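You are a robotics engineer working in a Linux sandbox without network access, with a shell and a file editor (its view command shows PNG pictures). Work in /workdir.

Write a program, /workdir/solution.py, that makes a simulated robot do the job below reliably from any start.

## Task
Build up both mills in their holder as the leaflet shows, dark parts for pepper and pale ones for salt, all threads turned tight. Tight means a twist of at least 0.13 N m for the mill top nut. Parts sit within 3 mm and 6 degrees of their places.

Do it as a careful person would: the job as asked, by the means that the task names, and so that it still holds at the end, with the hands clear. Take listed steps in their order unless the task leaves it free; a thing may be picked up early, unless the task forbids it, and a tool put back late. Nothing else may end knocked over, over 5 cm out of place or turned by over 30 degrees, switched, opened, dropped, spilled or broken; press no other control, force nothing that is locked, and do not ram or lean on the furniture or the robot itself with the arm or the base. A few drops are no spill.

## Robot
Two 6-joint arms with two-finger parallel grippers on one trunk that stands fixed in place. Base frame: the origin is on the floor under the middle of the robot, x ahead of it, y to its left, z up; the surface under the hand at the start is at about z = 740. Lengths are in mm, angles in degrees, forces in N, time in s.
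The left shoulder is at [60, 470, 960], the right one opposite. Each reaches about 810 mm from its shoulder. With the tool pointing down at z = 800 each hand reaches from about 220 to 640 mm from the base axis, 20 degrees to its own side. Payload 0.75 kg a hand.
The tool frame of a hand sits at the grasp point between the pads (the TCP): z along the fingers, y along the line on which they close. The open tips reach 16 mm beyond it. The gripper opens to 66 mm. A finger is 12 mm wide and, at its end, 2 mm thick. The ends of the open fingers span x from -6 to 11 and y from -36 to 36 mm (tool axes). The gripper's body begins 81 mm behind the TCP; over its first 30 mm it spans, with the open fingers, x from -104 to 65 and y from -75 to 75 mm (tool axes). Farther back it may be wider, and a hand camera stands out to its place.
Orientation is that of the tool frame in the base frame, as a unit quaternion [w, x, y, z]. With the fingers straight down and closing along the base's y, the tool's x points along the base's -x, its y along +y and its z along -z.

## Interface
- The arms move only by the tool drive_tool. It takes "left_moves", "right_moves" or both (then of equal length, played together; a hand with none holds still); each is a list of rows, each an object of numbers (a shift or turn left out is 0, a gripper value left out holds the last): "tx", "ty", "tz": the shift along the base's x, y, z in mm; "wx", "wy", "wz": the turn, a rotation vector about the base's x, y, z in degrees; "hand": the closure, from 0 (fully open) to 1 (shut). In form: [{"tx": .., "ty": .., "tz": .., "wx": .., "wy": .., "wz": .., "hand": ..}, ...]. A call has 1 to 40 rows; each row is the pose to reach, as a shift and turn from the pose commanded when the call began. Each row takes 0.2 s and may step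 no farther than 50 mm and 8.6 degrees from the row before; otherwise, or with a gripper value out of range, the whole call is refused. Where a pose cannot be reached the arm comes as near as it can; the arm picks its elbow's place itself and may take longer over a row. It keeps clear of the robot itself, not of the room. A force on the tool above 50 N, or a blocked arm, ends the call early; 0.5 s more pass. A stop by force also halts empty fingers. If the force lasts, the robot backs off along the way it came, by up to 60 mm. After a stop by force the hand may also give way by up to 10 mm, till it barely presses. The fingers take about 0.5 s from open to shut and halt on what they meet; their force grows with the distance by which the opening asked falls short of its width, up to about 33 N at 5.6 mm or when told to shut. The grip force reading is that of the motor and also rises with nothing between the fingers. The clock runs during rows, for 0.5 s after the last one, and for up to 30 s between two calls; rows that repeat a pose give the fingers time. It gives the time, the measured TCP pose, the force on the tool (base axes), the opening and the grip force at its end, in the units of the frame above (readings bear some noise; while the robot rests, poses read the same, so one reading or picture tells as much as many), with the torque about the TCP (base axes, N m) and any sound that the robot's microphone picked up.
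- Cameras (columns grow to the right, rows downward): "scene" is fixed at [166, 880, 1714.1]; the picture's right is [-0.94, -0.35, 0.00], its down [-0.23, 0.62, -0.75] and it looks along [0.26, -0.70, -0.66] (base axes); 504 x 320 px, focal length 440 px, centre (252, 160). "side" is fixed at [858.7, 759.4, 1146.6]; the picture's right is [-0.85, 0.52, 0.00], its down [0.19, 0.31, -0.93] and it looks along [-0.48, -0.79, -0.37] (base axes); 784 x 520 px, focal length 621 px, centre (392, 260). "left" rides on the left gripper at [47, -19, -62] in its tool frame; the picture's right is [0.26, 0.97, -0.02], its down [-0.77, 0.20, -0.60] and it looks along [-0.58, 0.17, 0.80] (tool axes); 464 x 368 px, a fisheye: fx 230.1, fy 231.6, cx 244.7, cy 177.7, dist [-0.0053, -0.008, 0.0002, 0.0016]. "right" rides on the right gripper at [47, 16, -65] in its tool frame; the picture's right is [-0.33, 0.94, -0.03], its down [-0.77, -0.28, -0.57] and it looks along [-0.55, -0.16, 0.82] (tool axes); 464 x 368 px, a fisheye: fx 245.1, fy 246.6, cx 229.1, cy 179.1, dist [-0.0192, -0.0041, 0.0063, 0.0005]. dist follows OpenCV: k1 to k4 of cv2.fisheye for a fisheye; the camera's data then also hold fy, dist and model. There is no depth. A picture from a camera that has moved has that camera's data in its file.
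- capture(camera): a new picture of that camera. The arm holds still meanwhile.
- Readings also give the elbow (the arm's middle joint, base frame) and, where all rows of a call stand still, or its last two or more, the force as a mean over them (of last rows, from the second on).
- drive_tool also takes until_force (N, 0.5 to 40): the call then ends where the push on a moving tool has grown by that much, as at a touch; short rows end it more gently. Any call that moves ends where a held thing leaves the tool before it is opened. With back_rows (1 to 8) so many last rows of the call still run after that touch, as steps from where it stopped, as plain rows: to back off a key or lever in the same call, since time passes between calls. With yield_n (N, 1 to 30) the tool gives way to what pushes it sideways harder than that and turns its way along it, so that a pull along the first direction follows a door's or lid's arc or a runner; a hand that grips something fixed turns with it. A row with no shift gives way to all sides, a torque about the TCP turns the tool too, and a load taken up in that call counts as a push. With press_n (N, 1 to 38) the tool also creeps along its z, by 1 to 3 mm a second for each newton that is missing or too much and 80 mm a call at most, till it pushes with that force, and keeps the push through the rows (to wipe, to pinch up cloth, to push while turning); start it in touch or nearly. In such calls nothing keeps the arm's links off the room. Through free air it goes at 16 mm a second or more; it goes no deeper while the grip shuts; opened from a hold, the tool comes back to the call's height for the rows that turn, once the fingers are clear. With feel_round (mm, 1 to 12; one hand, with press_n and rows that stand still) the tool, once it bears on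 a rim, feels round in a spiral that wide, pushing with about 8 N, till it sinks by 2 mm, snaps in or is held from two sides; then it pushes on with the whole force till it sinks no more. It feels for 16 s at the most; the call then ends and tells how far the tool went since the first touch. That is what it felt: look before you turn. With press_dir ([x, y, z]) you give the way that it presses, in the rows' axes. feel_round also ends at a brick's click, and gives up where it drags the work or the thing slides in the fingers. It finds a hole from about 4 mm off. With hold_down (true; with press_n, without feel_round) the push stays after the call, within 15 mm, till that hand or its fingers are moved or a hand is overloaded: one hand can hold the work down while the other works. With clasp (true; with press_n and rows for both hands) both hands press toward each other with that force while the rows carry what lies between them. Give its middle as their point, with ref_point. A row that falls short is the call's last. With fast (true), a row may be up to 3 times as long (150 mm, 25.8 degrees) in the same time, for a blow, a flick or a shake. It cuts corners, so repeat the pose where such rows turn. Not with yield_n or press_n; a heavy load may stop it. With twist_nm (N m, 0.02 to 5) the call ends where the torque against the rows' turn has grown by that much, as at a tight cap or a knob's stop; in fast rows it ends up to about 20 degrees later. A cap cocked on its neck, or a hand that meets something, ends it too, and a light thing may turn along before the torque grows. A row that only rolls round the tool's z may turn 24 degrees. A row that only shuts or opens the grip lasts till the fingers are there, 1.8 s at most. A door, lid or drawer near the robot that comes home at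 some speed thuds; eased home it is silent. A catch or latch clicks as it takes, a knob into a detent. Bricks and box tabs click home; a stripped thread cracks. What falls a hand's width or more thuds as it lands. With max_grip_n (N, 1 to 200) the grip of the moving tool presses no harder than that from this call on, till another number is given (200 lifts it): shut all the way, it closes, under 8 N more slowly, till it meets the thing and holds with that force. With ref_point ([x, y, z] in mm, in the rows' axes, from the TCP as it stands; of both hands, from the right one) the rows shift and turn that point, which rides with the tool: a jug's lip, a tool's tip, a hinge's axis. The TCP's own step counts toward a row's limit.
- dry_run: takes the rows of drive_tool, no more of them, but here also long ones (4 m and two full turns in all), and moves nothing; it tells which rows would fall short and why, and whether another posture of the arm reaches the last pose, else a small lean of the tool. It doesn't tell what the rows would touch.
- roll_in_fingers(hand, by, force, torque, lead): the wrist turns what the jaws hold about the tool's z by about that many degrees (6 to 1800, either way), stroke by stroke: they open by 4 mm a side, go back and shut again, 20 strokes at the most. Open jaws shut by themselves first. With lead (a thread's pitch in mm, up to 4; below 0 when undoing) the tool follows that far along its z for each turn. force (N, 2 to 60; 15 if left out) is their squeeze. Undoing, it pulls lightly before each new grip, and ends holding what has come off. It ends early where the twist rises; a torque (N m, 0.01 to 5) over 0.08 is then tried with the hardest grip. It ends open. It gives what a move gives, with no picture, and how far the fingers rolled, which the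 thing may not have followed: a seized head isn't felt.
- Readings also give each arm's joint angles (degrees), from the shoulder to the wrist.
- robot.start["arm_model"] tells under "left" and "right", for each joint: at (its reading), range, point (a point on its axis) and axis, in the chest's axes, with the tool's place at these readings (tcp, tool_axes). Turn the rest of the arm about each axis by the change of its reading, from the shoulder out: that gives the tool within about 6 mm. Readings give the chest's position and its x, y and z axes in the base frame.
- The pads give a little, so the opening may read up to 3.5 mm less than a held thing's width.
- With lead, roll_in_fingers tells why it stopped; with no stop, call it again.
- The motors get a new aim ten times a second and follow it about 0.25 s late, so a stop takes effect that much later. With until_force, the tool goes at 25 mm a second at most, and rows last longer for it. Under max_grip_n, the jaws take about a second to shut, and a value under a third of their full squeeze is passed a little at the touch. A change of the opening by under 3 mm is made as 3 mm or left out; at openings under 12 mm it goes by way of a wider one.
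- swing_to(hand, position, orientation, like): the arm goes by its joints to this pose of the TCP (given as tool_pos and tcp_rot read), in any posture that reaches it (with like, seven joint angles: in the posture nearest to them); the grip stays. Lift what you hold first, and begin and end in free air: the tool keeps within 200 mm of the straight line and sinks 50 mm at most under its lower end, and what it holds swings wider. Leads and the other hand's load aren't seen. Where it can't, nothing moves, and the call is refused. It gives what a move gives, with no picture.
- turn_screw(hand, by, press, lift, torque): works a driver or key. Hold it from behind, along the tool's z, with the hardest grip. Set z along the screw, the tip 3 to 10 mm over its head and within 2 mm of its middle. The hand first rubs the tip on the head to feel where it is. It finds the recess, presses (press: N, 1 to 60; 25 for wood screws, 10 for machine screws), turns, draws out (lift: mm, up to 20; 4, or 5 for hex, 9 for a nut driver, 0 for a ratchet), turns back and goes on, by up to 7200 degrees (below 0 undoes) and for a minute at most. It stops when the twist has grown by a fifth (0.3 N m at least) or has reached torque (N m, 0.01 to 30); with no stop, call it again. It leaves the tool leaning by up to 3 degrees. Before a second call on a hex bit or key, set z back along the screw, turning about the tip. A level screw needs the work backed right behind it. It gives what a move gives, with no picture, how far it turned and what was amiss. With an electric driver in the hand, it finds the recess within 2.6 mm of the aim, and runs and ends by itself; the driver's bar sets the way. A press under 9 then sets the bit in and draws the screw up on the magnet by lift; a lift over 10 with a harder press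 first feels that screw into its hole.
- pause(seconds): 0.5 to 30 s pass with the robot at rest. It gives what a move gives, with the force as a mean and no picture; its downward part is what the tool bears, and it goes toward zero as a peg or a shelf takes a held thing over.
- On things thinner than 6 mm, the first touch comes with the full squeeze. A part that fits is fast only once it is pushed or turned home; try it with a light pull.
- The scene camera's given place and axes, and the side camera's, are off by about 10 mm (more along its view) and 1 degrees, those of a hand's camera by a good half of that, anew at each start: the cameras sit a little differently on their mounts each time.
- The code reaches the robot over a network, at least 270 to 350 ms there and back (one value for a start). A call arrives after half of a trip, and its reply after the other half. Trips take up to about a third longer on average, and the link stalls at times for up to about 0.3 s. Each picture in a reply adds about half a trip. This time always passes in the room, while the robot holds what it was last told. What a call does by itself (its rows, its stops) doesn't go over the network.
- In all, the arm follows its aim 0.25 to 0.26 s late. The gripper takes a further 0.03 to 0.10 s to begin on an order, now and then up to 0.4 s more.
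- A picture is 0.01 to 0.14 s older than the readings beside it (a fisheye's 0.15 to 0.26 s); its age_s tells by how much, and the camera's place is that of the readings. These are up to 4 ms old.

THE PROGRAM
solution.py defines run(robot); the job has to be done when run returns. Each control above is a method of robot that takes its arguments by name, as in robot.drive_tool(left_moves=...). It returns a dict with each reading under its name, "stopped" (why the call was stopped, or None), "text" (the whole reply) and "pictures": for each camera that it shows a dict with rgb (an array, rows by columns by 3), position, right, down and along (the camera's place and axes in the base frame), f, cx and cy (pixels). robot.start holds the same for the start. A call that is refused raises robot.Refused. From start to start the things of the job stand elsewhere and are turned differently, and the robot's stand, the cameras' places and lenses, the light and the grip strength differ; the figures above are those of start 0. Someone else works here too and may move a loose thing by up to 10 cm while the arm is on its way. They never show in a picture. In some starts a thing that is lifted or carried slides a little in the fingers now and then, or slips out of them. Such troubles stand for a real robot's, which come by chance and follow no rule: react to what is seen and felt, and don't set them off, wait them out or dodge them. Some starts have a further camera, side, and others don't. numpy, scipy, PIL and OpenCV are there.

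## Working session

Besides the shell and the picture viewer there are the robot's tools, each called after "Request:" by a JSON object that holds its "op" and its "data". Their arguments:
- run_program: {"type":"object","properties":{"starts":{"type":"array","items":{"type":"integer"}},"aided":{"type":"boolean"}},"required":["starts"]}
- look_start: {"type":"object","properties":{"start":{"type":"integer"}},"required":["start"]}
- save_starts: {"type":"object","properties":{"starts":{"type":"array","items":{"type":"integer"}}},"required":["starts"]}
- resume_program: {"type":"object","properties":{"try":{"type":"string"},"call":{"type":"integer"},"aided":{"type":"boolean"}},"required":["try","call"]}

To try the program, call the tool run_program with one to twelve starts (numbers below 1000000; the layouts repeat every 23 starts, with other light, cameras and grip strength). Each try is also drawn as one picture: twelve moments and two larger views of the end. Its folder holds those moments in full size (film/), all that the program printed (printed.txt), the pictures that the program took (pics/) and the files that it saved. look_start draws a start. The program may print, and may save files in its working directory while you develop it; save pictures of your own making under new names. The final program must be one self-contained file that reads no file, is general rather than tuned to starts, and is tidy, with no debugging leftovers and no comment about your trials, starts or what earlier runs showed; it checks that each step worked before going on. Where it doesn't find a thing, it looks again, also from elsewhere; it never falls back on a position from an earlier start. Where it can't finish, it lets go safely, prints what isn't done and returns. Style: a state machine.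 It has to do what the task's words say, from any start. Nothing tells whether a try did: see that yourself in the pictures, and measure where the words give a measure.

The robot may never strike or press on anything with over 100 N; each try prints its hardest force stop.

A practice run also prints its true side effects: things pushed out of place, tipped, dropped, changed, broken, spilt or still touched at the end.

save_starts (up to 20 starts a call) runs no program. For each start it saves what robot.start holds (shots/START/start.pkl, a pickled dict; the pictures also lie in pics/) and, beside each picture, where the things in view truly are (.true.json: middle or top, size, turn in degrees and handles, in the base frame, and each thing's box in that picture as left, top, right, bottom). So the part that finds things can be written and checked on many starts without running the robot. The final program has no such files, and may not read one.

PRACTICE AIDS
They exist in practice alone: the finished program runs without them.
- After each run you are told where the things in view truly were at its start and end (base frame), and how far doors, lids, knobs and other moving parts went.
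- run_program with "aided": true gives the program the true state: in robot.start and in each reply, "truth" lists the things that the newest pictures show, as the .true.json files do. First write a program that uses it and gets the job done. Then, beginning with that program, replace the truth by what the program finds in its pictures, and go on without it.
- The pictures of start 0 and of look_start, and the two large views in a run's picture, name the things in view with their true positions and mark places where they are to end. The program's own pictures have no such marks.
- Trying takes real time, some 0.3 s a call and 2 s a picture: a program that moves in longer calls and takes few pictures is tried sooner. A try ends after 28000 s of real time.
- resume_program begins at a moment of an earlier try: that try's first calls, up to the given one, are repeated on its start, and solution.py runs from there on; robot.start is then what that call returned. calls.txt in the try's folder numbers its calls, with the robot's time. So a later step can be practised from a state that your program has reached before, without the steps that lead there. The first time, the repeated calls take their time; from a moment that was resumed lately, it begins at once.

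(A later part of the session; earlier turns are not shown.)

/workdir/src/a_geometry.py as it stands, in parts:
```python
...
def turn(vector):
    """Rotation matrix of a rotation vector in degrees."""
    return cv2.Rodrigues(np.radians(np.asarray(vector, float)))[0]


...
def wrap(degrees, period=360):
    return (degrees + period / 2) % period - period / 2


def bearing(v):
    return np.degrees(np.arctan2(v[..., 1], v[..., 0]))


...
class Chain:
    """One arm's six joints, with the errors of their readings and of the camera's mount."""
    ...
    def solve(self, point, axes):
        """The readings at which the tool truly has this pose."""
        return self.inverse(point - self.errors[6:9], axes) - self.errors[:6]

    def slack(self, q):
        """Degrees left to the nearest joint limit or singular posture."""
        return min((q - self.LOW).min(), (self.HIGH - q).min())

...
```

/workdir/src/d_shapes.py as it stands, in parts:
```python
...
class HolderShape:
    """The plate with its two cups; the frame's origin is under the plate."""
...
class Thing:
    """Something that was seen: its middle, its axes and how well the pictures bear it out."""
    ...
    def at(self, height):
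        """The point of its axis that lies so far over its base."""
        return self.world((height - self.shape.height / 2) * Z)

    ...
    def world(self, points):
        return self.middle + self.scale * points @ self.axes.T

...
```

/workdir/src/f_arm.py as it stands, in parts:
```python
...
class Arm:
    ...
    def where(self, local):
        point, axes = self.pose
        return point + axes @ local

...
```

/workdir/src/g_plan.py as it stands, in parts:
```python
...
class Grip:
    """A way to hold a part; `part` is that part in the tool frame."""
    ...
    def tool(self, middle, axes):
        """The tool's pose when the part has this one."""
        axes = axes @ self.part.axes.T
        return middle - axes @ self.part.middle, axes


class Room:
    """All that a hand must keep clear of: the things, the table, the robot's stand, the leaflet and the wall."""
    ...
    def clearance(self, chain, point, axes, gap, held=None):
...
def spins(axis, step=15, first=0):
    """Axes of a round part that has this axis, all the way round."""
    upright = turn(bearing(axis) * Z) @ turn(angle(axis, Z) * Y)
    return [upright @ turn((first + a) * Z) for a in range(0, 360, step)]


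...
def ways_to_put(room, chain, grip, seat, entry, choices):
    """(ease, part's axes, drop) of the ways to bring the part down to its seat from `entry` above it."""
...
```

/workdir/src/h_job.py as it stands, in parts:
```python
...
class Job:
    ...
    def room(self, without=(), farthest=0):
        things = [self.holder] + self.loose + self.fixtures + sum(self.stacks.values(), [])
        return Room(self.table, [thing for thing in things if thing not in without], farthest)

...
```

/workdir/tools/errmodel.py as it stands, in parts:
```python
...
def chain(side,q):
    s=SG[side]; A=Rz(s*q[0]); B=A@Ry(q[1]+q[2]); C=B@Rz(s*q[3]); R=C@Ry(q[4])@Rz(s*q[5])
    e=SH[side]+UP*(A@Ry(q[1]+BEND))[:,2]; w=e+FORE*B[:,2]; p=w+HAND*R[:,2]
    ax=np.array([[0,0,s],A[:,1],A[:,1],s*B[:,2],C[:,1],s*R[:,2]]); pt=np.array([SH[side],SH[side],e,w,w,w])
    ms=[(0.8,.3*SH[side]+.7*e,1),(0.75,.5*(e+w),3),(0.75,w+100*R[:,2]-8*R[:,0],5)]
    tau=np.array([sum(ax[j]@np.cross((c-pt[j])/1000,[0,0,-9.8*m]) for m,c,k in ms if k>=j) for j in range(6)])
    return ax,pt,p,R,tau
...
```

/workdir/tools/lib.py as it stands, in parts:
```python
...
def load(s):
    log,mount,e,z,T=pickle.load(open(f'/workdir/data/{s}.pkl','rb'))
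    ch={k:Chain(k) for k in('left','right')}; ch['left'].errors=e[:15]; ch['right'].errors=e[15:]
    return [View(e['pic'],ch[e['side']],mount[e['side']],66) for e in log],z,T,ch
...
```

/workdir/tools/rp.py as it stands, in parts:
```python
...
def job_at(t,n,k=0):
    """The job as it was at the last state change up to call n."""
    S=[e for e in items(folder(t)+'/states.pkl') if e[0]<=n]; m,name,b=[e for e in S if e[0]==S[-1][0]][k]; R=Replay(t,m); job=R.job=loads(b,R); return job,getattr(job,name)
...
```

```bash
cd /workdir; cat src/h_job.py src/i_run.py; cat tools/mk.py tools/dev.py tools/log.sh tools/py
```

```text
# ----------------------------------------------------------- state machine

# Where the right hand looks at the table from (the left one mirrors it): x, -y, azimuth, pitch, roll.
LOOKOUTS = [(320, 340, -60, 30, -150), (530, 470, 60, 15, -30), (550, 470, 20, 0, -90), (600, 180, -30, 30, 150),
            (600, 120, -10, 30, 150), (410, 310, 60, 15, 30), (280, 360, 20, 15, 0), (450, 80, -30, 15, 0),
            (540, 50, 40, 30, 120), (500, 80, 90, 15, 180), (300, 20, 40, 30, 120), (620, 300, 30, 30, 180),
            (620, 470, 20, 30, 180), (600, 410, 60, 30, -150)]
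COARSE = (10, 6, 3, 1.5, 0.8)


class Job:
    """The job as a state machine: each state is a method that returns the next one."""

    def __init__(self, robot):
        self.robot, self.random = robot, np.random.default_rng(0)
        self.arms = [Arm(robot, side) for side in ("left", "right")]
        self.table, self.surveys = TABLE, 0
        self.holder, self.boards = None, None
        self.loose, self.fixtures = [], []
        self.stacks = {mill: [] for mill in MILLS}  # each mill's cup and the parts in it
        self.arm = self.mill = self.part = self.grip = self.pose = self.spot = None

    # ---- what is known

    def room(self, without=(), farthest=0):
        things = [self.holder] + self.loose + self.fixtures + sum(self.stacks.values(), [])
        return Room(self.table, [thing for thing in things if thing not in without], farthest)

    def wanted(self):
        return [(kind, mill if kind in SHADED else None)
                for mill, stack in self.stacks.items() for kind in STEPS[len(stack[1:]):]]

    def seat(self, mill):
        """The mill's next part as it is to sit, and how far it has to come down to get there."""
        cup, kind = self.stacks[mill][0], STEPS[len(self.stacks[mill]) - 1]
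        seat = Thing(kind, cup.at(SEATS[kind] + SHAPES[kind].height / 2), cup.axes, cup.scale)
        return seat, cup.scale * (SHAPES["cup" if kind == "shaft" else "shaft"].height - SEATS[kind])

    def take_holder(self, holder):
        """Note where the holder is; what is built in it goes along."""
        self.holder = holder
        for mill, stack in self.stacks.items():
            cup = Thing("cup", holder.world(HolderShape.CUPS[mill]), holder.axes, holder.scale)
            stack[:] = [cup] + [part.moved(cup.middle - stack[0].middle, np.eye(3)) for part in stack[1:]]

    # ---- moves that the states share

    def go(self, arm, q, gap=None, held=None):
        farthest = max(arm.pose[0][0], arm.chain.pose(q)[0][0])
        arm.follow(self.room(farthest=farthest).route(arm.chain, arm.q, q, gap or arm.gap, held, self.random), gap)

    def use(self, arm):
        """Work with this arm; any other gets out of the way."""
        self.arm = arm
        for other in self.arms:
            if other is not arm and abs(other.q - other.home).max() > 5:
                self.go(other, other.home)

    def look_from(self, point, axes, gap=None, held=None):
        self.go(self.arm, self.arm.chain.within_reach(point, axes), gap, held)
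        return self.arm.look()

    def check_grip(self):
        if abs(self.arm.gap - self.grip.width + 0.7) > 2.5:
            raise Trouble(f"the {self.grip.part.kind} isn't in the fingers")

    def measure_held(self, views):
        """See how the part sits in the fingers."""
        self.check_grip()
        held, views = self.gripped, [view.from_tool() for view in views]
        guesses = [copy.copy(held) for _ in range(6 if held.kind == "shaft" else 1)]
        for number, guess in enumerate(guesses):
            guess.axes = held.axes @ turn(wrap(10 * number, 60) * Z)
        self.grip.part = best_fit(guesses, views, (0.6, 0.6, 1), 1, spin=4, blurs=(5, 3, 2, 1.4, 1),
                                  pivot=self.grip.height)

    # ---- states

    def start(self):
        for arm in self.arms:
            arm.rise(980)
            arm.follow([arm.home], 66)
        return self.survey

    def survey(self):
        """Look over the whole table with both hands, and find the holder and the parts still to be fitted."""
        views = []
        for arm in self.arms:
            sign = arm.chain.sign
            for x, y, azimuth, pitch, roll in LOOKOUTS:
                point = np.array([x, -sign * y, 965]) + bool(self.surveys) * self.random.uniform([-40, -25, 0], [0, 25, 20])
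                arm.follow([arm.chain.within_reach(point, attitude(sign * azimuth, pitch, sign * roll), 604)], 66, 40)
                views.append(arm.look())
            arm.follow([arm.home])
        for _ in range(0 if self.surveys else 2):
            self.table, agreeing = calibrate([arm.chain for arm in self.arms], views, self.table)
            if agreeing < 100:
                raise Trouble("the hand cameras can't be calibrated")
        self.surveys += 1
        volume = EdgeVolume(views, self.table)
        holder = find_holder(volume, views)
        if holder is None:
            raise Trouble("the holder isn't to be seen")
        self.take_holder(holder)
        self.boards = find_boards(views, self.table)
        self.boards = self.boards[holder.distance(self.boards) > 14]
        self.loose = find_parts(volume, views, self.wanted(), [holder] + sum(self.stacks.values(), []))
        return self.choose

    def choose(self):
        """Decide what comes next: the holder's place, then the parts in the leaflet's order."""
        nuts = [part for part in self.loose if part.kind == "nut"]
        fitted = [len(stack) - 1 for stack in self.stacks.values()]
        if min(fitted) == len(STEPS):
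            return self.finish
        if not max(fitted) and reach_needed(self.holder, [arm.chain for arm in self.arms], nuts) > 565:
            return self.tow
        kind = STEPS[min(fitted)]
        pairs = [(mill, part) for mill, count in zip(MILLS, fitted) for part in self.loose
                 if count == min(fitted) and part.kind == kind and part.shade in (mill, None)]
        if not pairs:
            raise Trouble(f"a {kind} isn't to be seen")
        plans = []
        for mill, part in pairs:
            room = self.room([part], part.middle[0])
            choices = [grip for grip in grips(part) if kind != "nut" or not grip.pitch]
            plans.append(best_transfer(room, self.arms, part, *self.seat(mill), choices, self.random) + (mill, part))
        score, *plan = max(plans, key=lambda plan: plan[0])
        self.spot = None
        if score > 0.5:
            self.arm, self.grip, self.pose, self.mill, self.part = plan
            return self.pick
        self.part = pairs[0][1]
        self.spot = self.free_spot(self.part)
        score, *plan = best_transfer(self.room([self.part], self.part.middle[0]), self.arms, self.part, self.spot, 20,
                                     grips(self.part), self.random)
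        if not plan:
            raise Trouble(f"the {kind} can't be gripped")
        self.arm, self.grip, self.pose = plan
        return self.pick

    def free_spot(self, part):
        """The part as it would stand on a free piece of the table, close to its arm."""
        taken = np.r_[self.boards, self.room([part]).points][:, :2]
        spots = self.random.uniform([290, 150], [400, 430], (60, 2)) * [1, np.sign(part.middle[1])]
        spot = max(spots, key=lambda spot: norm(taken - spot).min())
        return Thing(part.kind, np.r_[spot, self.table + part.scale * part.shape.height / 2], np.eye(3), part.scale)

    def tow(self):
        """Put the fingertips in one cup and slide the empty holder to where both hands reach it from above."""
        nuts = [part for part in self.loose if part.kind == "nut"]
        room = self.room([self.holder] + sum(self.stacks.values(), []))
        arm, path = best_tow(room, self.arms, self.holder, self.boards, nuts, self.random)
        self.use(arm)
        point, axes = towing_pose(arm.chain, path[0])
        holder = fit(copy.copy(self.holder), [self.look_from(point - 45 * axes[:, 2], axes, TOWING_GAP)],
                     (3, 3, 1), 0, spin=2, blurs=COARSE)
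        if holder.margin < 0.15:
            raise Trouble("the holder isn't where it was")
        path = list(path + (holder.middle - self.holder.middle))
        arm.straight(towing_pose(arm.chain, path[0])[0] + 16 * Z, axes)
        arm.advance(TIPS, path[0], -Z, (10, 5, 1, -2))
        beyond = path[-1] + 18 * unit(path[-1] - path[-2])
        arm.follow([arm.chain.solve(*towing_pose(arm.chain, point)) for point in path[1:] + [beyond]],
                   step=10, resting=True)
        arm.straight(*towing_pose(arm.chain, path[-1]))
        path[-1] = np.r_[arm.where(TIPS)[:2], path[0][2]]
        *_, holder = towed(holder, path)
        self.take_holder(holder)
        point, axes = arm.pose
        arm.straight(point + 40 * Z, axes)
        views = [self.look_from(holder.middle + 130 * Z + side * axes[:, 1], axes, 66) for side in (-40, 40)]
        swings = [turn(a * Z) for a in range(-40, 41, 10)]
        self.take_holder(best_fit([holder.moved(path[-1] - swing @ path[-1], swing) for swing in swings], views,
                                  (10, 10, 1), 0, spin=6, blurs=COARSE))
        if self.holder.margin < 0.15:
            raise Trouble("the holder didn't come along")
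        return self.choose

    def pick(self):
        """Look at the part from close by, grip it and lift it."""
        arm, grip, (point, axes) = self.arm, self.grip, self.pose
        self.use(arm)
        room = self.room(farthest=self.part.middle[0])
        aside = max((point - 70 * axes[:, 2] + side * axes[:, 1] for side in (35, -35, 0)),
                    key=lambda place: min(0.6, room.ease(arm.chain, [(place, axes)], grip.open)))
        views = [self.look_from(place, axes, grip.open) for place in (aside, point - 35 * axes[:, 2])]
        part = fit(copy.copy(self.part), views, (3, 3, 2), 4, blurs=COARSE)
        if part.margin < 0.1:
            raise Trouble(f"the {part.kind} isn't where it was")
        pinch = grip.part.at(grip.height)
        arm.advance(pinch, part.at(grip.height), axes[:, 2], (24, 14, 6, 0))
        arm.fingers(0)
        self.loose.remove(self.part)
        self.check_grip()
        point, axes = arm.pose
        self.gripped = grip.part.moved((part.at(grip.height) - arm.where(pinch)) @ axes * [1, 0, 1], np.eye(3))
        arm.straight(point + 35 * Z, axes)
        self.measure_held([arm.look()])
        return self.put_aside if self.spot else self.aim

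    def way_to_put(self, seat, entry, choices):
        """The part's axes and its drop in the best way to put it down, from where the arm now is."""
        arm, grip = self.arm, self.grip

        def merit(way):
            return way[0] - abs(arm.chain.solve(*grip.tool(seat.middle, way[1])) - arm.q).max() / 600

        way = max(ways_to_put(self.room(), arm.chain, grip, seat, entry, choices), key=merit, default=None)
        if way is None:
            raise Trouble(f"the {seat.kind} can't be put down as it is held")
        return way[1:]

    def let_go(self):
        """Open the fingers and draw them back."""
        self.arm.fingers(self.grip.width + 9)
        point, axes = self.arm.pose
        self.arm.straight(point + 45 * unit(Z - 2 * axes[:, 2]), axes, 12)

    def put_aside(self):
        """Stand the part on a free spot: out of the way, or to be gripped anew."""
        arm, grip, spot = self.arm, self.grip, self.spot
        axes, _ = self.way_to_put(spot, 20, spins(Z))
        self.go(arm, arm.chain.solve(*grip.tool(spot.middle + 25 * Z, axes)), held=grip.part)
        self.measure_held([arm.look()])
        arm.straight(*grip.tool(spot.middle + 12 * Z, axes))
        arm.advance(grip.part.middle, spot.middle, -Z, (6, 2, -1, -3))
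        self.loose.append(grip.part.moved(*arm.pose))
        self.let_go()
        return self.choose

    def aim(self):
        """Bring the part over its mill, and measure both from two sides."""
        arm, grip, stack = self.arm, self.grip, self.stacks[self.mill]
        seat, entry = self.seat(self.mill)
        keyed = seat.kind == "shaft"
        self.axes, self.drop = self.way_to_put(seat, entry, spins(Z, 60 if keyed else 15, bearing(seat.axes[:, 0])))
        point, axes = grip.tool(seat.middle + (entry + 12) * Z, self.axes)
        aside, ahead = (seat.shape.radius + 16) * axes[:, 1], np.clip(20 - grip.pitch, 0, 35) * np.cross(axes[:, 1], Z)
        views = [self.look_from(point + ahead + side * aside, axes, held=grip.part) for side in (-1, 1)]
        self.measure_held(views)
        self.measure_mill([view.past(grip.part) for view in views])
        return self.lower

    def measure_mill(self, views):
        stack = self.stacks[self.mill]
        fit(stack[0], views, (2, 2, 0.5), 0, blurs=COARSE[1:], others=stack[1:])
        for shaft in stack[1:2]:
            shaft.buried = max([8] + [SEATS[part.kind] + part.shape.height for part in stack[2:]])
            fit(shaft, views, (2, 2, 0.7), 1, blurs=COARSE)

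    def lower(self):
        """Thread the part on its shaft, or the shaft into its socket, and bring it down to its seat."""
        arm, grip, stack = self.arm, self.grip, self.stacks[self.mill]
        seat, entry = self.seat(self.mill)
        if seat.kind in ("shaft", "body"):
            gate = 7 if seat.kind == "shaft" else 16
            arm.straight(*grip.tool(seat.middle + (entry + 10) * Z, self.axes))
            arm.straight(*grip.tool(seat.middle + (gate + 9) * Z, self.axes))
            view = arm.look()
            self.measure_held([view])
            fit(stack[0], [view.past(grip.part)], (1, 1, 0), 0, others=stack[1:])
            seat, _ = self.seat(self.mill)
            arm.advance(grip.part.at(0), seat.at(0), -Z, np.r_[gate + 6, gate + 4, gate + 2, np.arange(gate - 1, -3, -3)])
            self.feel_in(seat)
        else:
            tip = stack[1].at(SHAPES["shaft"].height)
            arm.straight(*grip.tool(tip + seat.middle - seat.at(0) + 10 * Z, self.axes))
            if seat.kind == "nut":
                arm.advance(grip.part.at(0), tip, -Z, (7, 4.5, 2, -1, -4))
                return self.tighten
            if arm.advance(grip.part.at(0), tip, -Z, (7, 4.5, 2, -1, -4, -8)):
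                arm.advance(grip.part.at(0), seat.at(0), -Z, np.linspace(entry - 14, self.drop - 1, 7))
        self.check_grip()
        self.short = (arm.where(grip.part.at(0)) - seat.at(0))[2] - self.drop
        if self.short > 3:
            point, axes = arm.pose
            arm.straight(point + (entry + 12 - self.short - self.drop) * Z, axes)
            return self.aim
        self.let_go()
        return self.check

    def feel_in(self, seat):
        """Slide the part's base round in a widening spiral, bearing lightly, till it sinks into its seat."""
        arm, base = self.arm, self.grip.part.at(0)
        turns = np.sqrt(np.arange(121) / 120)
        spiral = 3 * turns[:, None] * heading(6 * 360 * turns)
        blocked = (arm.where(base) - seat.at(0))[2]
        for first in range(0, 120, 10):
            height = (arm.where(base) - seat.at(0))[2]
            say('     feel', arm.where(base) - seat.at(0), arm.reply[arm.side + '_contact_force'])
            if height < max(2, blocked - 1.5):
                break
            arm.nudge(*(spiral[first + 1:first + 11] - spiral[first]))
        if height > 1:
            arm.advance(base, np.r_[arm.where(base)[:2], seat.at(0)[2]], -Z, np.arange(height - 3, -4, -3))

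    def check(self):
        """See that the part sits where it should."""
        seat, _ = self.seat(self.mill)
        stack = self.stacks[self.mill]
        stack.append(seat)
        point, axes = self.arm.pose
        views = [self.arm.look(), self.look_from(point + 30 * axes[:, 1] - 15 * axes[:, 2], axes, 60)]
        seat.buried = {"shaft": 7, "body": 10}.get(seat.kind, -np.inf)
        self.part = fit(copy.copy(seat), views, 3, 3, blurs=COARSE[1:], others=stack[:-1])
        return self.choose

    def tighten(self):
        return None

    def finish(self):
        self.use(None)


def run(robot):
    job = Job(robot)
    state = job.start
    while state:
        state = state()
# mk.py [-r try call] [-s stop expression] [-p patch code]: builds solution.py with the development layer
import sys,glob,pickle,base64,argparse
ap=argparse.ArgumentParser(); ap.add_argument('-r',nargs=2); ap.add_argument('-s',default='count>300'); ap.add_argument('-p',default=''); a=ap.parse_args()
def items(f):
    f=open(f,'rb')
    while True:
        try: yield pickle.load(f)
        except EOFError: return
R=None
if a.r:
    n,name,b=[e for e in items(f'/workdir/runs/{a.r[0]}/states.pkl') if e[0]==int(a.r[1])][0]; R=(n,name,base64.b64encode(b).decode()); print('resume',n,name)
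src=''.join(open(f).read() for f in sorted(glob.glob('/workdir/src/*.py')))+open('/workdir/tools/dev.py').read()+f'RESUME={R!r}\nSTOP={a.s!r}\nPATCH={a.p!r}\n'
compile(src,'s','exec'); open('/workdir/solution.py','w').write(src)


# ======================= development layer (not part of the final program)
import pickle, io, base64, time, traceback
np.set_printoptions(precision=1,suppress=True,linewidth=200)
G=globals()
class P(pickle.Pickler):
    def persistent_id(s,o):
        if type(o).__name__ in('Rec','Replay'): return 'robot'
        if isinstance(o,type) and o.__name__ in('Job','Arm','Chain','Thing','Grip','View','Trouble'): return 'c'+o.__name__
        if isinstance(o,list) and o and type(o[0]).__name__=='View': return 'views'
        for k,v in SHAPES.items():
            if o is v: return 's'+k
def dumps(o): b=io.BytesIO(); P(b).dump(o); return b.getvalue()
def loads(b,robot):
    class U(pickle.Unpickler):
        def persistent_load(s,k): return robot if k=='robot' else [] if k=='views' else G[k[1:]] if k[0]=='c' else SHAPES[k[1:]]
    return U(io.BytesIO(b)).load()
def say(*a): print(*a,file=open('dev.txt','a'))
class Rec:
    def __init__(s,robot,n): s.r=robot; s.start=robot.start; s.Refused=robot.Refused; s.n=n; s.truth=[]; s.keep('start',{},robot.start)
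    def keep(s,name,kw,r):
        r=dict(r)
        if r.get('pictures'): r['pictures']={k:{**p,'rgb':cv2.imencode('.jpg',np.asarray(p['rgb'],np.uint8),[1,96,cv2.IMWRITE_JPEG_SAMPLING_FACTOR,cv2.IMWRITE_JPEG_SAMPLING_FACTOR_444])[1]} for k,p in r['pictures'].items()}; s.truth=r.get('truth') or []
        pickle.dump((s.n,name,kw,r),open('calls.pkl','ab'))
    def __getattr__(s,name):
        def call(**kw):
            s.n+=1; r=getattr(s.r,name)(**kw); s.keep(name,kw,r)
            if r.get('stopped') or name=='roll_in_fingers': say('   !',s.n,name,{k:v for k,v in kw.items() if 'moves' not in k},r.get('stopped'),'|',r['text'].split('time_s')[0][:300].replace('\n',' '))
            return r
        return call
def true_of(robot,th):
    T=[t for t in robot.truth if (th.kind if th.kind!='shaft' else 'grinder shaft') in t['name']]
    if not T: return ''
    t=min(T,key=lambda t:norm(t['centre']-th.middle)); return f"true-fit {t['centre']-th.middle} tilt {t.get('tilt')}"+(f" dyaw {wrap(t['yaw']-bearing(th.axes[:,0]),60):.0f}" if th.kind in('shaft','holder') else '')
def hook(robot,job):
    adv=Arm.advance; nud=Arm.nudge; S={}
    def advance(s,local,goal,way,stops,*a,**k):
        S['t']=(local,goal); S['o']=[]; r=adv(s,local,goal,way,stops,*a,**k); say('   adv',robot.n,r,*S['o']); S.clear(); return r
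    def nudge(s,v,*a,**k):
        nud(s,v,*a,**k)
        if S: S['o'].append('(%.1f %.1f %.1f)'%tuple(s.where(S['t'][0])-S['t'][1]))
    Arm.advance=advance; Arm.nudge=nudge
    import inspect
    for name in('fit','best_fit'):
        def wrapper(th,views,*a,f=G[name],**k):
            t0=th if isinstance(th,Thing) else th[0]; m=t0.middle.copy(); r=f(th,views,*a,**k); who=inspect.currentframe().f_back
            if 'self' in who.f_locals:
                held=norm(r.middle)<300; w=r.moved(*job.arm.pose) if held else r
                say('   fit',robot.n,who.f_code.co_name,r.kind,r.at(job.grip.height) if held else r.middle,'moved',r.at(job.grip.height)-job.gripped.at(job.grip.height) if held else r.middle-m,'tilt %.1f m %.2f'%(w.tilt,r.margin),true_of(robot,w))
            return r
        G[name]=wrapper
def run(robot):
    robot=Rec(robot,RESUME[0] if RESUME else 0); t0=time.time()
    if RESUME:
        job=loads(base64.b64decode(RESUME[2]),robot); state=getattr(job,RESUME[1])
        for a in job.arms:
            if a.side+'_tool_pos' in robot.start: a.note(robot.start)
    else: job=Job(robot); state=job.start
    hook(robot,job); exec(PATCH,{**G,'job':job,'robot':robot}); count=0
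    try:
      while state:
        pickle.dump((robot.n,state.__name__,dumps(job)),open('states.pkl','ab')); name=state.__name__; done=sum(len(s[1:]) for s in job.stacks.values()); count+=1
        say(robot.n,'%.0fs'%(time.time()-t0),name,done,*((job.arm.side,job.mill,job.part.kind,job.part.shade,job.part.middle,'pitch',job.grip.pitch,'h',job.grip.height,'aside'*bool(job.spot)) if name=='pick' else ('gap',job.arm.gap) if name in('aim','put_aside') else ()))
        if eval(STOP): break
        state=job.step(state) if hasattr(job,'step') else state()
    except Exception: say(traceback.format_exc()); print('crash',traceback.format_exc()[-300:])
#!/bin/bash
# log.sh [run pattern]: the development log of the last matching run, condensed
cat $(ls -d /workdir/runs/*$1 | tail -1)/dev.txt | tr -s ' ' | sed 's/\[ /[/g; s/ \]/]/g' | cut -c1-210
#!/bin/bash
# runs a script from stdin with the replay tools loaded; a stale picture is removed first
rm -f /workdir/view/a.png; cd /workdir/tools; (echo "from rp import *"; cat) | OMP_NUM_THREADS=1 OPENBLAS_NUM_THREADS=1 python3 - "$@"
```

```bash
cd /workdir; cat tools/rp.py tools/lib.py tools/t_find.py tools/t_plan.py; ls runs; bash tools/log.sh 020_start5 | tail -60
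```

```text
# replay of recorded tries, and a kinematic stand-in for the robot
from lib import *
import lib
exec(open('/workdir/tools/dev.py').read(),lib.__dict__); from lib import *
def items(f):
    f=open(f,'rb')
    while True:
        try: yield pickle.load(f)
        except EOFError: return
def folder(t): return glob.glob(f'/workdir/runs/*{t}')[-1]
def decode(r):
    if r.get('pictures'): r={**r,'pictures':{k:{**p,'rgb':cv2.imdecode(p['rgb'],1)} for k,p in r['pictures'].items()}}
    return r
class Replay:
    class Refused(Exception): pass
    def __init__(s,t,n=0,upto=1e9):
        s.C={c[0]:c for c in items(folder(t)+'/calls.pkl')}; s.n=n; s.start=decode(s.C[min(s.C)][3]); s.upto=upto; s.st=None; s.pic={}
    def __getattr__(s,name):
        def call(**kw):
            s.n+=1
            if s.n in s.C and s.n<=s.upto and s.C[s.n][1]==name: return decode(s.C[s.n][3])
            s.upto=0; job=s.job; r={'stopped':None,'text':'twist rose'}
            for a in job.arms:
                p,A=a.chain.forward(a.q); gap=a.gap
                if a.side+'_moves' in kw:
                    p,A=a.chain.forward(a.command); rows=kw[a.side+'_moves']; m=rows[-1]; v=np.array([[x[k] for k in('tx','ty','tz','wx','wy','wz')] for x in rows])
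                    assert norm(np.diff(np.r_[v[:1]*0,v],axis=0)[:,:3]).max()<50
                    c=a.chain.inverse(p+v[-1,:3],turn(v[-1,3:])@A); p,A=a.chain.forward(np.clip(a.q,c+a.lag[1],c+a.lag[0]))
                    if 'hand' in m: gap=job.grip.width-.7 if m['hand']==1 else 66-66*m['hand']
                x,y,z,w=Rotation.from_matrix(A).as_quat(); r.update({a.side+'_tool_pos':p,a.side+'_tcp_rot':[w,x,y,z],a.side+'_finger_gap':gap})
                if kw.get('camera')==a.side:
                    pic=decode(next(c[3] for c in s.C.values() if a.side in (c[3].get('pictures') or ())))['pictures'][a.side]; B=A@a.mount[1]
                    r['pictures']={a.side:{**pic,'position':p+A@a.mount[0],'right':B[:,0],'down':B[:,1],'along':B[:,2]}}
            return r
        return call
def job_at(t,n,k=0):
    """The job as it was at the last state change up to call n."""
    S=[e for e in items(folder(t)+'/states.pkl') if e[0]<=n]; m,name,b=[e for e in S if e[0]==S[-1][0]][k]; R=Replay(t,m); job=R.job=loads(b,R); return job,getattr(job,name)
def view_at(job,n):
    C=job.robot.C; side=C[n][2]['camera']; a=[a for a in job.arms if a.side==side][0]
    gap=next(C[i][3][side+'_finger_gap'] for i in range(n,-1,-1) if side+'_finger_gap' in C[i][3])
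    v=View(decode(C[n][3])['pictures'][side],a.chain,a.mount,gap); v.truth=C[n][3].get('truth'); v.n=n; return v
def captures(job,a,b): return [n for n,c in job.robot.C.items() if a<=n<=b and c[1]=='capture']
if __name__=='__main__':
    job,state=job_at(sys.argv[1],int(sys.argv[2])); real=lib.fit
    if len(sys.argv)>3: job.robot.upto=int(sys.argv[3])
    def fake(th,views,*a,**k):
        if job.robot.upto: return real(th,views,*a,**k)
        real(copy.copy(th),views,*a,**k); th.margin=.5; return th
    lib.fit=fake; o=[]
    try:
        while state and len(o)<150: o.append(state.__name__); state=job.step(state) if hasattr(job,'step') else state()
    finally: print(*o,job.robot.n)
# loads the program's source parts into this namespace
import glob,pickle,sys,os,time,json
for _f in sorted(glob.glob('/workdir/src/*.py')): exec(compile(open(_f).read(),_f,'exec'))
np.set_printoptions(precision=2,suppress=True,linewidth=200)
def grid(ims,cols,out='/workdir/view/a.png'):
    h=max(i.shape[0] for i in ims); w=max(i.shape[1] for i in ims)
    ims=[np.pad(i,((0,h-i.shape[0]),(0,w-i.shape[1]),(0,0))) for i in ims]
    while len(ims)%cols: ims.append(ims[0]*0)
    cv2.imwrite(out,np.vstack([np.hstack(ims[i:i+cols]) for i in range(0,len(ims),cols)])[...,::-1])
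def label(i,t):
    i=np.ascontiguousarray(i); cv2.putText(i,str(t),(3,12),0,.42,(0,0,0),3); cv2.putText(i,str(t),(3,12),0,.42,(255,255,0),1); return i
def load(s):
    log,mount,e,z,T=pickle.load(open(f'/workdir/data/{s}.pkl','rb'))
    ch={k:Chain(k) for k in('left','right')}; ch['left'].errors=e[:15]; ch['right'].errors=e[15:]
    return [View(e['pic'],ch[e['side']],mount[e['side']],66) for e in log],z,T,ch
def have(): return sorted(int(os.path.basename(f)[:-4]) for f in glob.glob('/workdir/data/[0-9]*.pkl'))
def crop(v,th,size=300,r=None,draw=True,others=(),at=None,flip=True):
    c=v.project(th.middle if at is None else at)
    if r is None: r=1.25*np.hypot(th.shape.radius,th.shape.height/2)*240/norm(v.eye-th.middle)
    k=size/(2*r); g=np.stack(np.meshgrid(np.arange(size),np.arange(size)),-1)/k+c-r
    im=cv2.remap(v.rgb,g.astype(np.float32),None,cv2.INTER_CUBIC)
    for t in ([th] if draw is True else draw or []):
        for u in (t.edges(v,max(1,7/k),others)[1]-c+r)*k: cv2.circle(im,tuple((u*16).astype(int)),12,(0,255,0),-1,cv2.LINE_AA,4)
    return np.ascontiguousarray(im[::-1,::-1]) if flip else im
def kind_of(n): return next((k for k in('guide','shaft','spring','ring','body','head','nut','holder') if k in n),None)
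def truths(s,V,z,T):
    """True things in the calibrated frame (gauge from rings, guides and heads)."""
    f=f'/workdir/data/true{s}.pkl'
    k=[u for u in T if 'holder' in u['name']][0]['size'][0]/200
    if not os.path.exists(f):
        A=[];b=[]
        for t in T:
            if kind_of(t['name']) in('ring','guide','head') and t.get('tilt',0)<3:
                th=Thing(kind_of(t['name']),t['centre'],np.eye(3),k); fit(th,[v for v in V if v.sees(th.middle) and norm(v.eye-th.middle)<420],10,0,blurs=(8,5,3,2,1,.6)); d=th.middle-t['centre']; x,y,_=t['centre']
                if th.margin>.22: A+=[[1,0,0,-y,x],[0,1,0,x,y],[0,0,1,0,0]]; b+=list(d)
        from scipy.optimize import least_squares
        pickle.dump(least_squares(lambda g:np.array(A)@g-b,np.zeros(5),loss='soft_l1',x_scale='jac').x,open(f,'wb'))
    g=pickle.load(open(f,'rb')); out=[]
    for t in T:
        x,y,_=t['centre']; c=t['centre']+np.array([[1,0,0,-y,x],[0,1,0,x,y],[0,0,1,0,0]])@g
        if kind_of(t['name']) and not any(norm(c-o[2])<4 for o in out): out.append((kind_of(t['name']),t['name'],c,t.get('tilt',0),t['yaw']))
    return out,k
def rz_map(pairs,rs,zs,hexa=False,px=3):
    """Mean edge strength of level rings (r, z over the base) for (thing, views) pairs."""
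    tot=np.zeros((len(zs),len(rs))); cnt=tot+1e-6
    if hexa: c=heading(np.arange(30,360,60)); ring,tan=along_lines(c,np.roll(c,1,0),.13)
    else: ring=heading(np.arange(0,360,7.5)); tan=np.cross(Z,ring)
    for th,views in pairs:
        for v in views:
            L=ring*rs[:,None,None]+Z*(zs-th.shape.height/2)[:,None,None,None]; P=th.world(L); uv=v.project(P); n=unit(v.project(P+.1*tan@th.axes.T)-uv)[...,::-1]*[1,-1]
            a,b=v.edge_strength(uv,n); s=np.maximum(a-1.5*b,0); w=v.sees(P); a1=v.edge_strength(uv+n,n)[0]; a2=v.edge_strength(uv-n,n)[0]
            tot+=(w*s/(s+4)*np.clip((a-np.maximum(a1,a2))/(a+1)*5,0,1)).sum(-1); cnt+=w.sum(-1)
    m=np.float32(tot/cnt); pk=np.argwhere((m==cv2.dilate(m,np.ones((9,9))))&(m>.35*m.max())); pk=sorted(pk,key=lambda p:-m[tuple(p)])[:8]
    print([(round(float(rs[j]),1),round(float(zs[i]),1),round(float(m[i,j]),2)) for i,j in pk])
    im=cv2.resize(cv2.applyColorMap(np.uint8(m/m.max()*255),cv2.COLORMAP_INFERNO)[...,::-1].copy(),None,fx=px,fy=px,interpolation=0)
    sec=(th.shape.section+[0,th.shape.height/2]-[rs[0],zs[0]])/(rs[1]-rs[0])*px+px/2
    cv2.polylines(im,[sec.astype(np.int32)],True,(0,255,0)); return im[::-1]
def closeups():
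    V,z,T,ch=load(5); mount={v.chain.side:v.mount for v in V}; W={}
    for e in pickle.load(open('/workdir/runs/013_start5/log.pkl','rb')): W.setdefault((e['tag'],e['side']),[]).append(View(e['pic'],ch[e['side']],mount[e['side']],66))
    return V,W,z
from lib import *
for s in map(int,sys.argv[1:]):
    V,z,T,ch=load(s); TT,k=truths(s,V,z,T); t0=time.time()
    E=EdgeVolume(V,z); H=find_holder(E,V); h=[t for t in TT if t[0]=='holder'][0]
    F=find_parts(E,V,[(kk,m if kk in SHADED else None) for kk in STEPS for m in MILLS],[H]); o=[]
    for th in F:
        t=min(TT,key=lambda t:norm(t[2]-th.middle)); d=th.middle-t[2]
        if t[0]!=th.kind or norm(d)>2.5 or (th.shade and th.shade not in t[1]) or abs(th.tilt-t[3])>6 or th.sure<.45 or t[3]>40: o.append(f'\n      {th.kind} {th.shade} {th.sure:.2f} {d.round(1)} tilt {th.tilt:.0f}/{t[3]} axis {bearing(th.axis):.0f} {t[1]} {t[4]}')
    print(s,len(F),'H',(H.world(14.3*Z)-h[2]).round(1),round(wrap(bearing(H.axes[:,0])-h[4]),1),round(H.scale-k,3),round(H.margin,2),'t',round(time.time()-t0),*o); del E
    pickle.dump([(t.kind,t.middle,t.axes,t.scale,t.shade) for t in [H]+F],open(f'/workdir/data/found{s}.pkl','wb'))
from lib import *
class A:
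    def __init__(s,side): s.chain=Chain(side); s.side=side
arms=[A('left'),A('right')]; rnd=np.random.default_rng(0)
for s in map(int,sys.argv[1:]):
    T=json.load(open(f'/workdir/data/layout{s}.json')); h=T[0]; k=h['size'][0]/200; table=h['foot_top_z'][0]; t0=time.time()
    H=Thing('holder',[320,0,table],np.eye(3),k)
    loose=[Thing(kind_of(t['name']),t['centre'],turn(rnd.uniform(0,360)*Z)@turn(t.get('tilt',0)*Y),k) for t in T[1:] if kind_of(t['name'])]
    stacks={m:[Thing('cup',H.world(c),H.axes,k)] for m,c in HolderShape.CUPS.items()}; o=[]
    for kind in STEPS:
        for m in MILLS:
            th=[t for t in loose if t.kind==kind][0]; loose.remove(th); st=stacks[m]
            seat=Thing(kind,st[0].at(SEATS[kind]+th.shape.height/2),H.axes,k); entry=(16 if kind=='shaft' else 150.9-SEATS[kind])*k
            room=Room(table,[H]+loose+sum(stacks.values(),[]),th.middle[0])
            b=best_transfer(room,room,arms,th,seat,entry,grips(th),rnd); st.append(seat)
            o.append(f'{kind[:2]}:'+(f'{b[0]:.1f}/{b[2].pitch}'+('h' if b[2].height in(58,52) else '') if len(b)>1 else 'NONE')+('L' if th.tilt>40 else ''))
    print(s,round(time.time()-t0),*o)
002_start1
004_start0
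005_start2
005_start5
006_start5
007_start5
008_start5
009_start5
010_start5
011_start5
012_start0
012_start1
012_start10
012_start13
012_start16
012_start17
012_start19
012_start2
012_start3
012_start5
012_start7
012_start8
013_start5
014_start5
015_start5
016_start5
017_start5
018_start5
019_start5
020_start5
82 0s choose 0
82 0s pick 0 right pepper shaft pepper [607.7 -288.2 817.1] pitch 48 h 42 
 fit 87 pick shaft [607.3 -287.2 818.] moved [-0.4 1.1 0.9] tilt 0.7 m 0.36 true-fit [4.7 3.2 0.] tilt 0 dyaw -21
 adv 91 True (-8.7 -17.0 16.5) (-5.0 -9.6 9.5) (-2.7 -4.3 3.2) (0.1 -0.3 0.5)
 fit 94 measure_held shaft [3.2 0.5 11.6] moved [-0.1 0.5 -0.1] tilt 0.6 m 0.32 true-fit [4.3 3.8 -0.3] tilt 0 dyaw -0
94 15s aim 0 gap 4.9
 fit 99 measure_held shaft [3.2 0.5 11.7] moved [-0.2 0.5 -0.] tilt 0.4 m 0.36 true-fit [4.4 1.2 -0.6] tilt 1 dyaw -1
 fit 99 measure_mill cup [312.3 31. 754.3] moved [-1. 0.3 -0.2] tilt 0.0 m 0.41 
99 26s lower 0
 fit 102 measure_held shaft [3.2 0.5 11.7] moved [-0.2 0.5 -0.1] tilt 0.7 m 0.35 true-fit [3.4 1.3 -0.4] tilt 1 dyaw -0
 fit 102 lower cup [312.2 31. 754.3] moved [-0.1 -0. -0.] tilt 0.0 m 0.48 
 adv 108 False (-0.2 -1.5 12.9) (-0.4 0.1 11.4) (-0.1 0.6 10.0) (-0.4 0.5 6.5) (-0.2 0.7 5.0) (0.7 2.1 5.0)
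 feel [0.7 2.1 5.] [-5.7, -7.9, 10.1]
 feel [1.4 3. 4.9] [-3.8, -5.7, 9.6]
 feel [1.8 3.7 5.] [-0.8, -3.7, 6.7]
 feel [1.6 2.4 0.9] [-5.0, -4.8, 4.3]
113 46s check 0
 fit 116 check shaft [313.8 32.9 825.3] moved [1.5 1.9 -0.3] tilt 1.5 m 0.43 true-fit [4.2 2.1 -0.3] tilt 0 dyaw 0
116 48s choose 1
116 48s pick 1 left salt shaft salt [619.1 138.7 817.9] pitch 42 h 42 
 fit 123 pick shaft [620. 138.7 818.8] moved [0.9 -0.1 0.8] tilt 0.5 m 0.40 true-fit [2. 3.3 -0.8] tilt 0 dyaw 30
 adv 127 True (-16.3 0.6 17.6) (-10.1 0.2 10.6) (-3.8 -0.4 4.7) (0.6 -0.2 0.6)
 fit 130 measure_held shaft [4. 0.4 11.8] moved [0.1 0.4 -0.2] tilt 1.4 m 0.32 true-fit [1.5 2.6 -0.9] tilt 1 dyaw 2
130 65s aim 1 gap 4.4
Traceback (most recent call last):
 File "solution.py", line 1383, in run
 state=job.step(state) if hasattr(job,'step') else state()
 ~~~~~^^
 File "solution.py", line 1234, in aim
 self.axes, self.drop = self.way_to_put(seat, entry, spins(Z, 60 if keyed else 15, bearing(seat.axes[:, 0])))
 ~~~~~~~~~~~~~~~^^^^^^^^^^^^^^^^^^^^^^^^^^^^^^^^^^^^^^^^^^^^^^^^^^^^^^^^^^^^^^^^^^^^^^
 File "solution.py", line 1208, in way_to_put
 raise Trouble(f"the {seat.kind} can't be put down as it is held")
<run_path>.Trouble: the shaft can't be put down as it is held
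```

View /workdir/start0/pics/000_side.png

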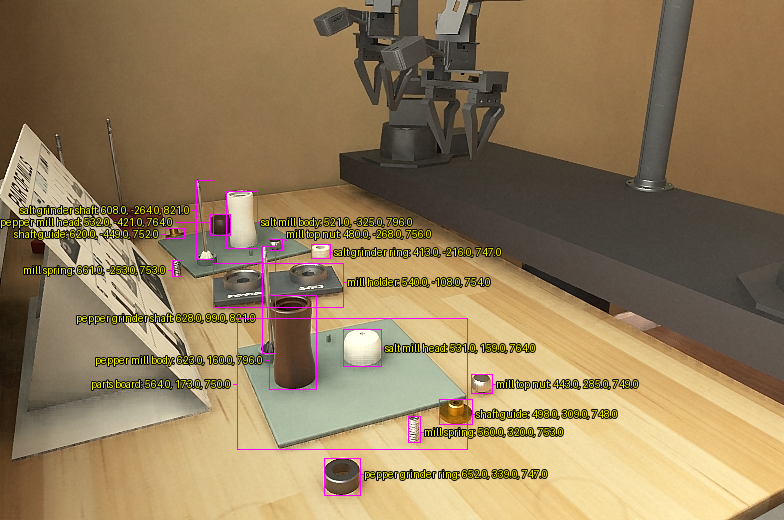

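```bash
cd /workdir; tools/py <<'E'
job,st=job_at('020_start5',130)
arm,grip=job.arm,job.grip
seat,entry=job.seat(job.mill); room=job.room()
print(seat.middle,[s[0].middle for s in job.stacks.values()],job.table)
for axes in spins(Z,15,bearing(seat.axes[:,0])):
    p,A=grip.tool(seat.middle,axes)
    q=arm.chain.solve(p,A)
    print(round(bearing(A[:,2])),q.round(0),round(arm.chain.slack(q)),round(arm.chain.slack(arm.chain.solve(p+26*Z,A))),round(room.clearance(arm.chain,p,A,13)),round(room.clearance(arm.chain,p+26*Z,A,5)))
E
python3 - <<'E'
import json
for s in range(23):
    T=json.load(open(f'/workdir/data/layout{s}.json'))
    print(s,[(t['name'][:11],[round(x) for x in t['centre'][:2]],t['yaw'],[round(x) for x in t['size'][:2]]) for t in T if 'holder' in t['name'] or 'board' in t['name']])
E
```

```text
[388.9 -48.3 825.8] [array([312.2,  31. , 754.3]), array([388.9, -48.3, 754.5])] 731.7463957518494
-16 [ 69.  49.  74. -55.  40.  91.] 17 20 -13 -12
-1 [ 71.  55.  61. -51.  56.  96.] 11 14 -5 -5
14 [ 71.  65.  42. -46.  73. 100.] 1 4 13 13
29 [ 71.  80.  11. -44.  95. 100.] -14 -11 25 27
44 [ 70.  80.  11. -42. 104. 111.] -14 -11 27 43
59 [ 69.  80.  11. -38. 112. 122.] -14 -12 27 52
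74 [ 67.  80.  11. -32. 119. 134.] -14 -12 27 40
89 [ 64.  80.  11. -24. 125. 147.] -14 -12 13 29
104 [ 62.  80.  11. -15. 129. 162.] -14 -12 5 22
119 [ 59.  80.  11.  -4. 130. 178.] -14 -12 6 23
134 [  56.   80.   11.    6.  130. -166.] -14 -12 18 32
149 [  53.   80.   11.   17.  127. -150.] -14 -12 27 47
164 [  51.   80.   11.   25.  122. -136.] -14 -12 27 52
179 [  49.   80.   11.   32.  116. -123.] -14 -12 27 52
-166 [  47.   80.   11.   36.  108. -112.] -14 -11 27 52
-151 [  46.   80.   11.   39.   99. -101.] -14 -11 27 52
-136 [ 45.  72.  27.  41.  83. -95.] -6 -3 27 43
-121 [ 45.  59.  54.  45.  63. -94.] 7 10 24 26
-106 [ 47.  51.  69.  50.  47. -90.] 15 18 13 13
-91 [ 49.  46.  79.  54.  32. -83.] 18 20 -5 -5
-76 [ 53.  43.  86.  54.  18. -70.] 4 6 -14 -12
-61 [ 57.  42.  88.  20.   7. -23.] -7 -4 -19 -15
-46 [ 62.  42.  87. -51.  12.  62.] -2 0 -36 -17
-31 [ 66.  45.  83. -59.  26.  82.] 12 13 -19 -16
0 [('mill holder', [540, -108], 165.0, [196, 93]), ('parts board', [564, 173], -97.0, [214, 219])]
1 [('mill holder', [517, -44], -20.0, [201, 96]), ('parts board', [491, 202], -72.0, [220, 225])]
2 [('mill holder', [514, -52], 133.0, [208, 99]), ('parts board', [529, 217], -81.0, [228, 233])]
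3 [('mill holder', [494, -87], 32.0, [205, 98]), ('parts board', [507, 169], -92.0, [225, 230])]Traceback (most recent call last):
  File "<stdin>", line 3, in <module>
FileNotFoundError: [Errno 2] No such file or directory: '/workdir/data/layout4.json'
```

```bash
cd /workdir; tools/py <<'E'
ch=Chain('right'); table=735
for cx,cy,yaw in [(305,0,0),(315,0,0),(305,20,0),(305,-20,0),(305,0,15),(305,0,-15),(330,0,0)]:
    H=Thing('holder',[cx,cy,table],turn(yaw*Z),1.02)
    cups=[Thing('cup',H.world(c),H.axes,1.02) for c in HolderShape.CUPS.values()]
    seats=[Thing('shaft',c.at(75.5),H.axes,1.02) for c in cups]
    for i in (0,1):
        room=Room(table,[H,seats[1-i]])
        for pitch in (36,42,48):
            g=Grip(seats[i],42,pitch)
            W=list(ways_to_put(room,ch,g,seats[i],15,spins(Z,5)))
            az=sorted(round(wrap(bearing(w[1][:,0]))) for w in W)
            runs=np.split(az,np.where(np.diff(az)>5)[0]+1)
            print(cx,cy,yaw,i,pitch,len({a%60 for a in az}),[(int(r[0]),int(r[-1])) for r in runs],end=' | ')
        print()
E
python3 - <<'E'
import json,glob
for f in sorted(glob.glob('/workdir/data/layout*.json')):
    T=json.load(open(f))
    print(f[20:-5],[([round(x) for x in t['centre'][:2]],t['yaw']) for t in T if 'holder' in t['name'] or 'board' in t['name']],[(t['name'],[round(x) for x in t['centre'][:2]]) for t in T if t['centre'][0]<470 and abs(t['centre'][1])<150])
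E
```

```text
305 0 0 0 36 7 [(95, 125)] | 305 0 0 0 42 7 [(95, 125)] | 305 0 0 0 48 3 [(115, 125)] | 
305 0 0 1 36 12 [(70, 155)] | 305 0 0 1 42 12 [(75, 150)] | 305 0 0 1 48 12 [(75, 145)] | 
315 0 0 0 36 9 [(85, 125)] | 315 0 0 0 42 9 [(85, 125)] | 315 0 0 0 48 4 [(110, 125)] | 
315 0 0 1 36 12 [(70, 150)] | 315 0 0 1 42 12 [(75, 145)] | 315 0 0 1 48 12 [(75, 145)] | 
305 20 0 0 36 7 [(95, 125)] | 305 20 0 0 42 7 [(95, 125)] | 305 20 0 0 48 3 [(115, 125)] | 
305 20 0 1 36 12 [(65, 145)] | 305 20 0 1 42 12 [(75, 145)] | 305 20 0 1 48 12 [(75, 140)] | 
305 -20 0 0 36 7 [(95, 125)] | 305 -20 0 0 42 7 [(95, 125)] | 305 -20 0 0 48 3 [(115, 125)] | 
305 -20 0 1 36 12 [(70, 160)] | 305 -20 0 1 42 12 [(75, 155)] | 305 -20 0 1 48 12 [(70, 150)] | 
305 0 15 0 36 11 [(90, 140)] | 305 0 15 0 42 11 [(90, 140)] | 305 0 15 0 48 6 [(115, 140)] | 
305 0 15 1 36 12 [(70, 150)] | 305 0 15 1 42 12 [(75, 145)] | 305 0 15 1 48 12 [(75, 145)] | 
305 0 -15 0 36 5 [(90, 110)] | 305 0 -15 0 42 5 [(90, 110)] | 305 0 -15 0 48 1 [(110, 110)] | 
305 0 -15 1 36 12 [(40, 40), (70, 160)] | 305 0 -15 1 42 12 [(40, 40), (75, 155)] | 305 0 -15 1 48 12 [(40, 40), (70, 150)] | 
330 0 0 0 36 9 [(85, 125)] | 330 0 0 0 42 9 [(85, 125)] | 330 0 0 0 48 6 [(100, 125)] | 
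330 0 0 1 36 12 [(65, 145)] | 330 0 0 1 42 12 [(75, 140)] | 330 0 0 1 48 12 [(70, 140)] | 
0 [([540, -108], 165.0), ([564, 173], -97.0)] []
1 [([517, -44], -20.0), ([491, 202], -72.0)] [('mill top nut', [457, 103])]
10 [([557, -28], -61.0), ([511, 217], -97.0)] []
11 [([532, -167], -7.0), ([579, 65], -105.0)] []
12 [([511, -68], -93.0), ([508, 181], -98.0)] [('shaft guide', [411, 120]), ('mill top nut', [450, 147])]
13 [([518, -84], -172.0), ([596, -334], -101.0)] []
14 [([519, -34], -178.0), ([545, 193], -86.0)] []
16 [([503, -99], 152.0), ([532, -360], -112.0)] []
17 [([595, -204], -20.0), ([532, -400], -100.0)] []
18 [([557, -3], -95.0), ([515, 253], -96.0)] []
19 [([537, -53], -152.0), ([580, -294], -79.0)] []
2 [([514, -52], 133.0), ([529, 217], -81.0)] [('pepper grinder ring', [459, 136])]
20 [([537, 50], 9.0), ([560, -268], -103.0)] []
21 [([543, -114], 36.0), ([530, -399], -97.0)] [('mill top nut', [434, 98])]
22 [([575, -98], 33.0), ([614, -342], -93.0)] []
23 [([540, -108], 165.0), ([539, -334], -86.0)] []
24 [([517, -44], -20.0), ([491, 201], -72.0)] [('mill top nut', [457, 103])]
25 [([514, -52], 133.0), ([559, -300], -68.0)] [('pepper grinder ring', [459, 136])]
26 [([494, -87], 32.0), ([507, 169], -92.0)] [('pepper mill body', [410, 147])]
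27 [([554, -89], -114.0), ([529, 161], -102.0)] [('pepper mill head', [397, 129])]
28 [([512, -58], -82.0), ([521, -336], -102.0)] []
3 [([494, -87], 32.0), ([507, 169], -92.0)] [('pepper mill body', [410, 147])]
38 [([473, -30], -17.0), ([518, -272], -77.0)] []
5 [([512, -58], -82.0), ([542, 208], -88.0)] []
6 [([493, 30], 40.0), ([516, 276], -93.0)] []
7 [([540, -50], -3.0), ([567, -271], -74.0)] []
8 [([552, -46], 120.0), ([506, -301], -101.0)] [('pepper mill head', [425, 129])]
9 [([534, -18], 158.0), ([507, 228], -77.0)] [('mill top nut', [427, 110])]
```

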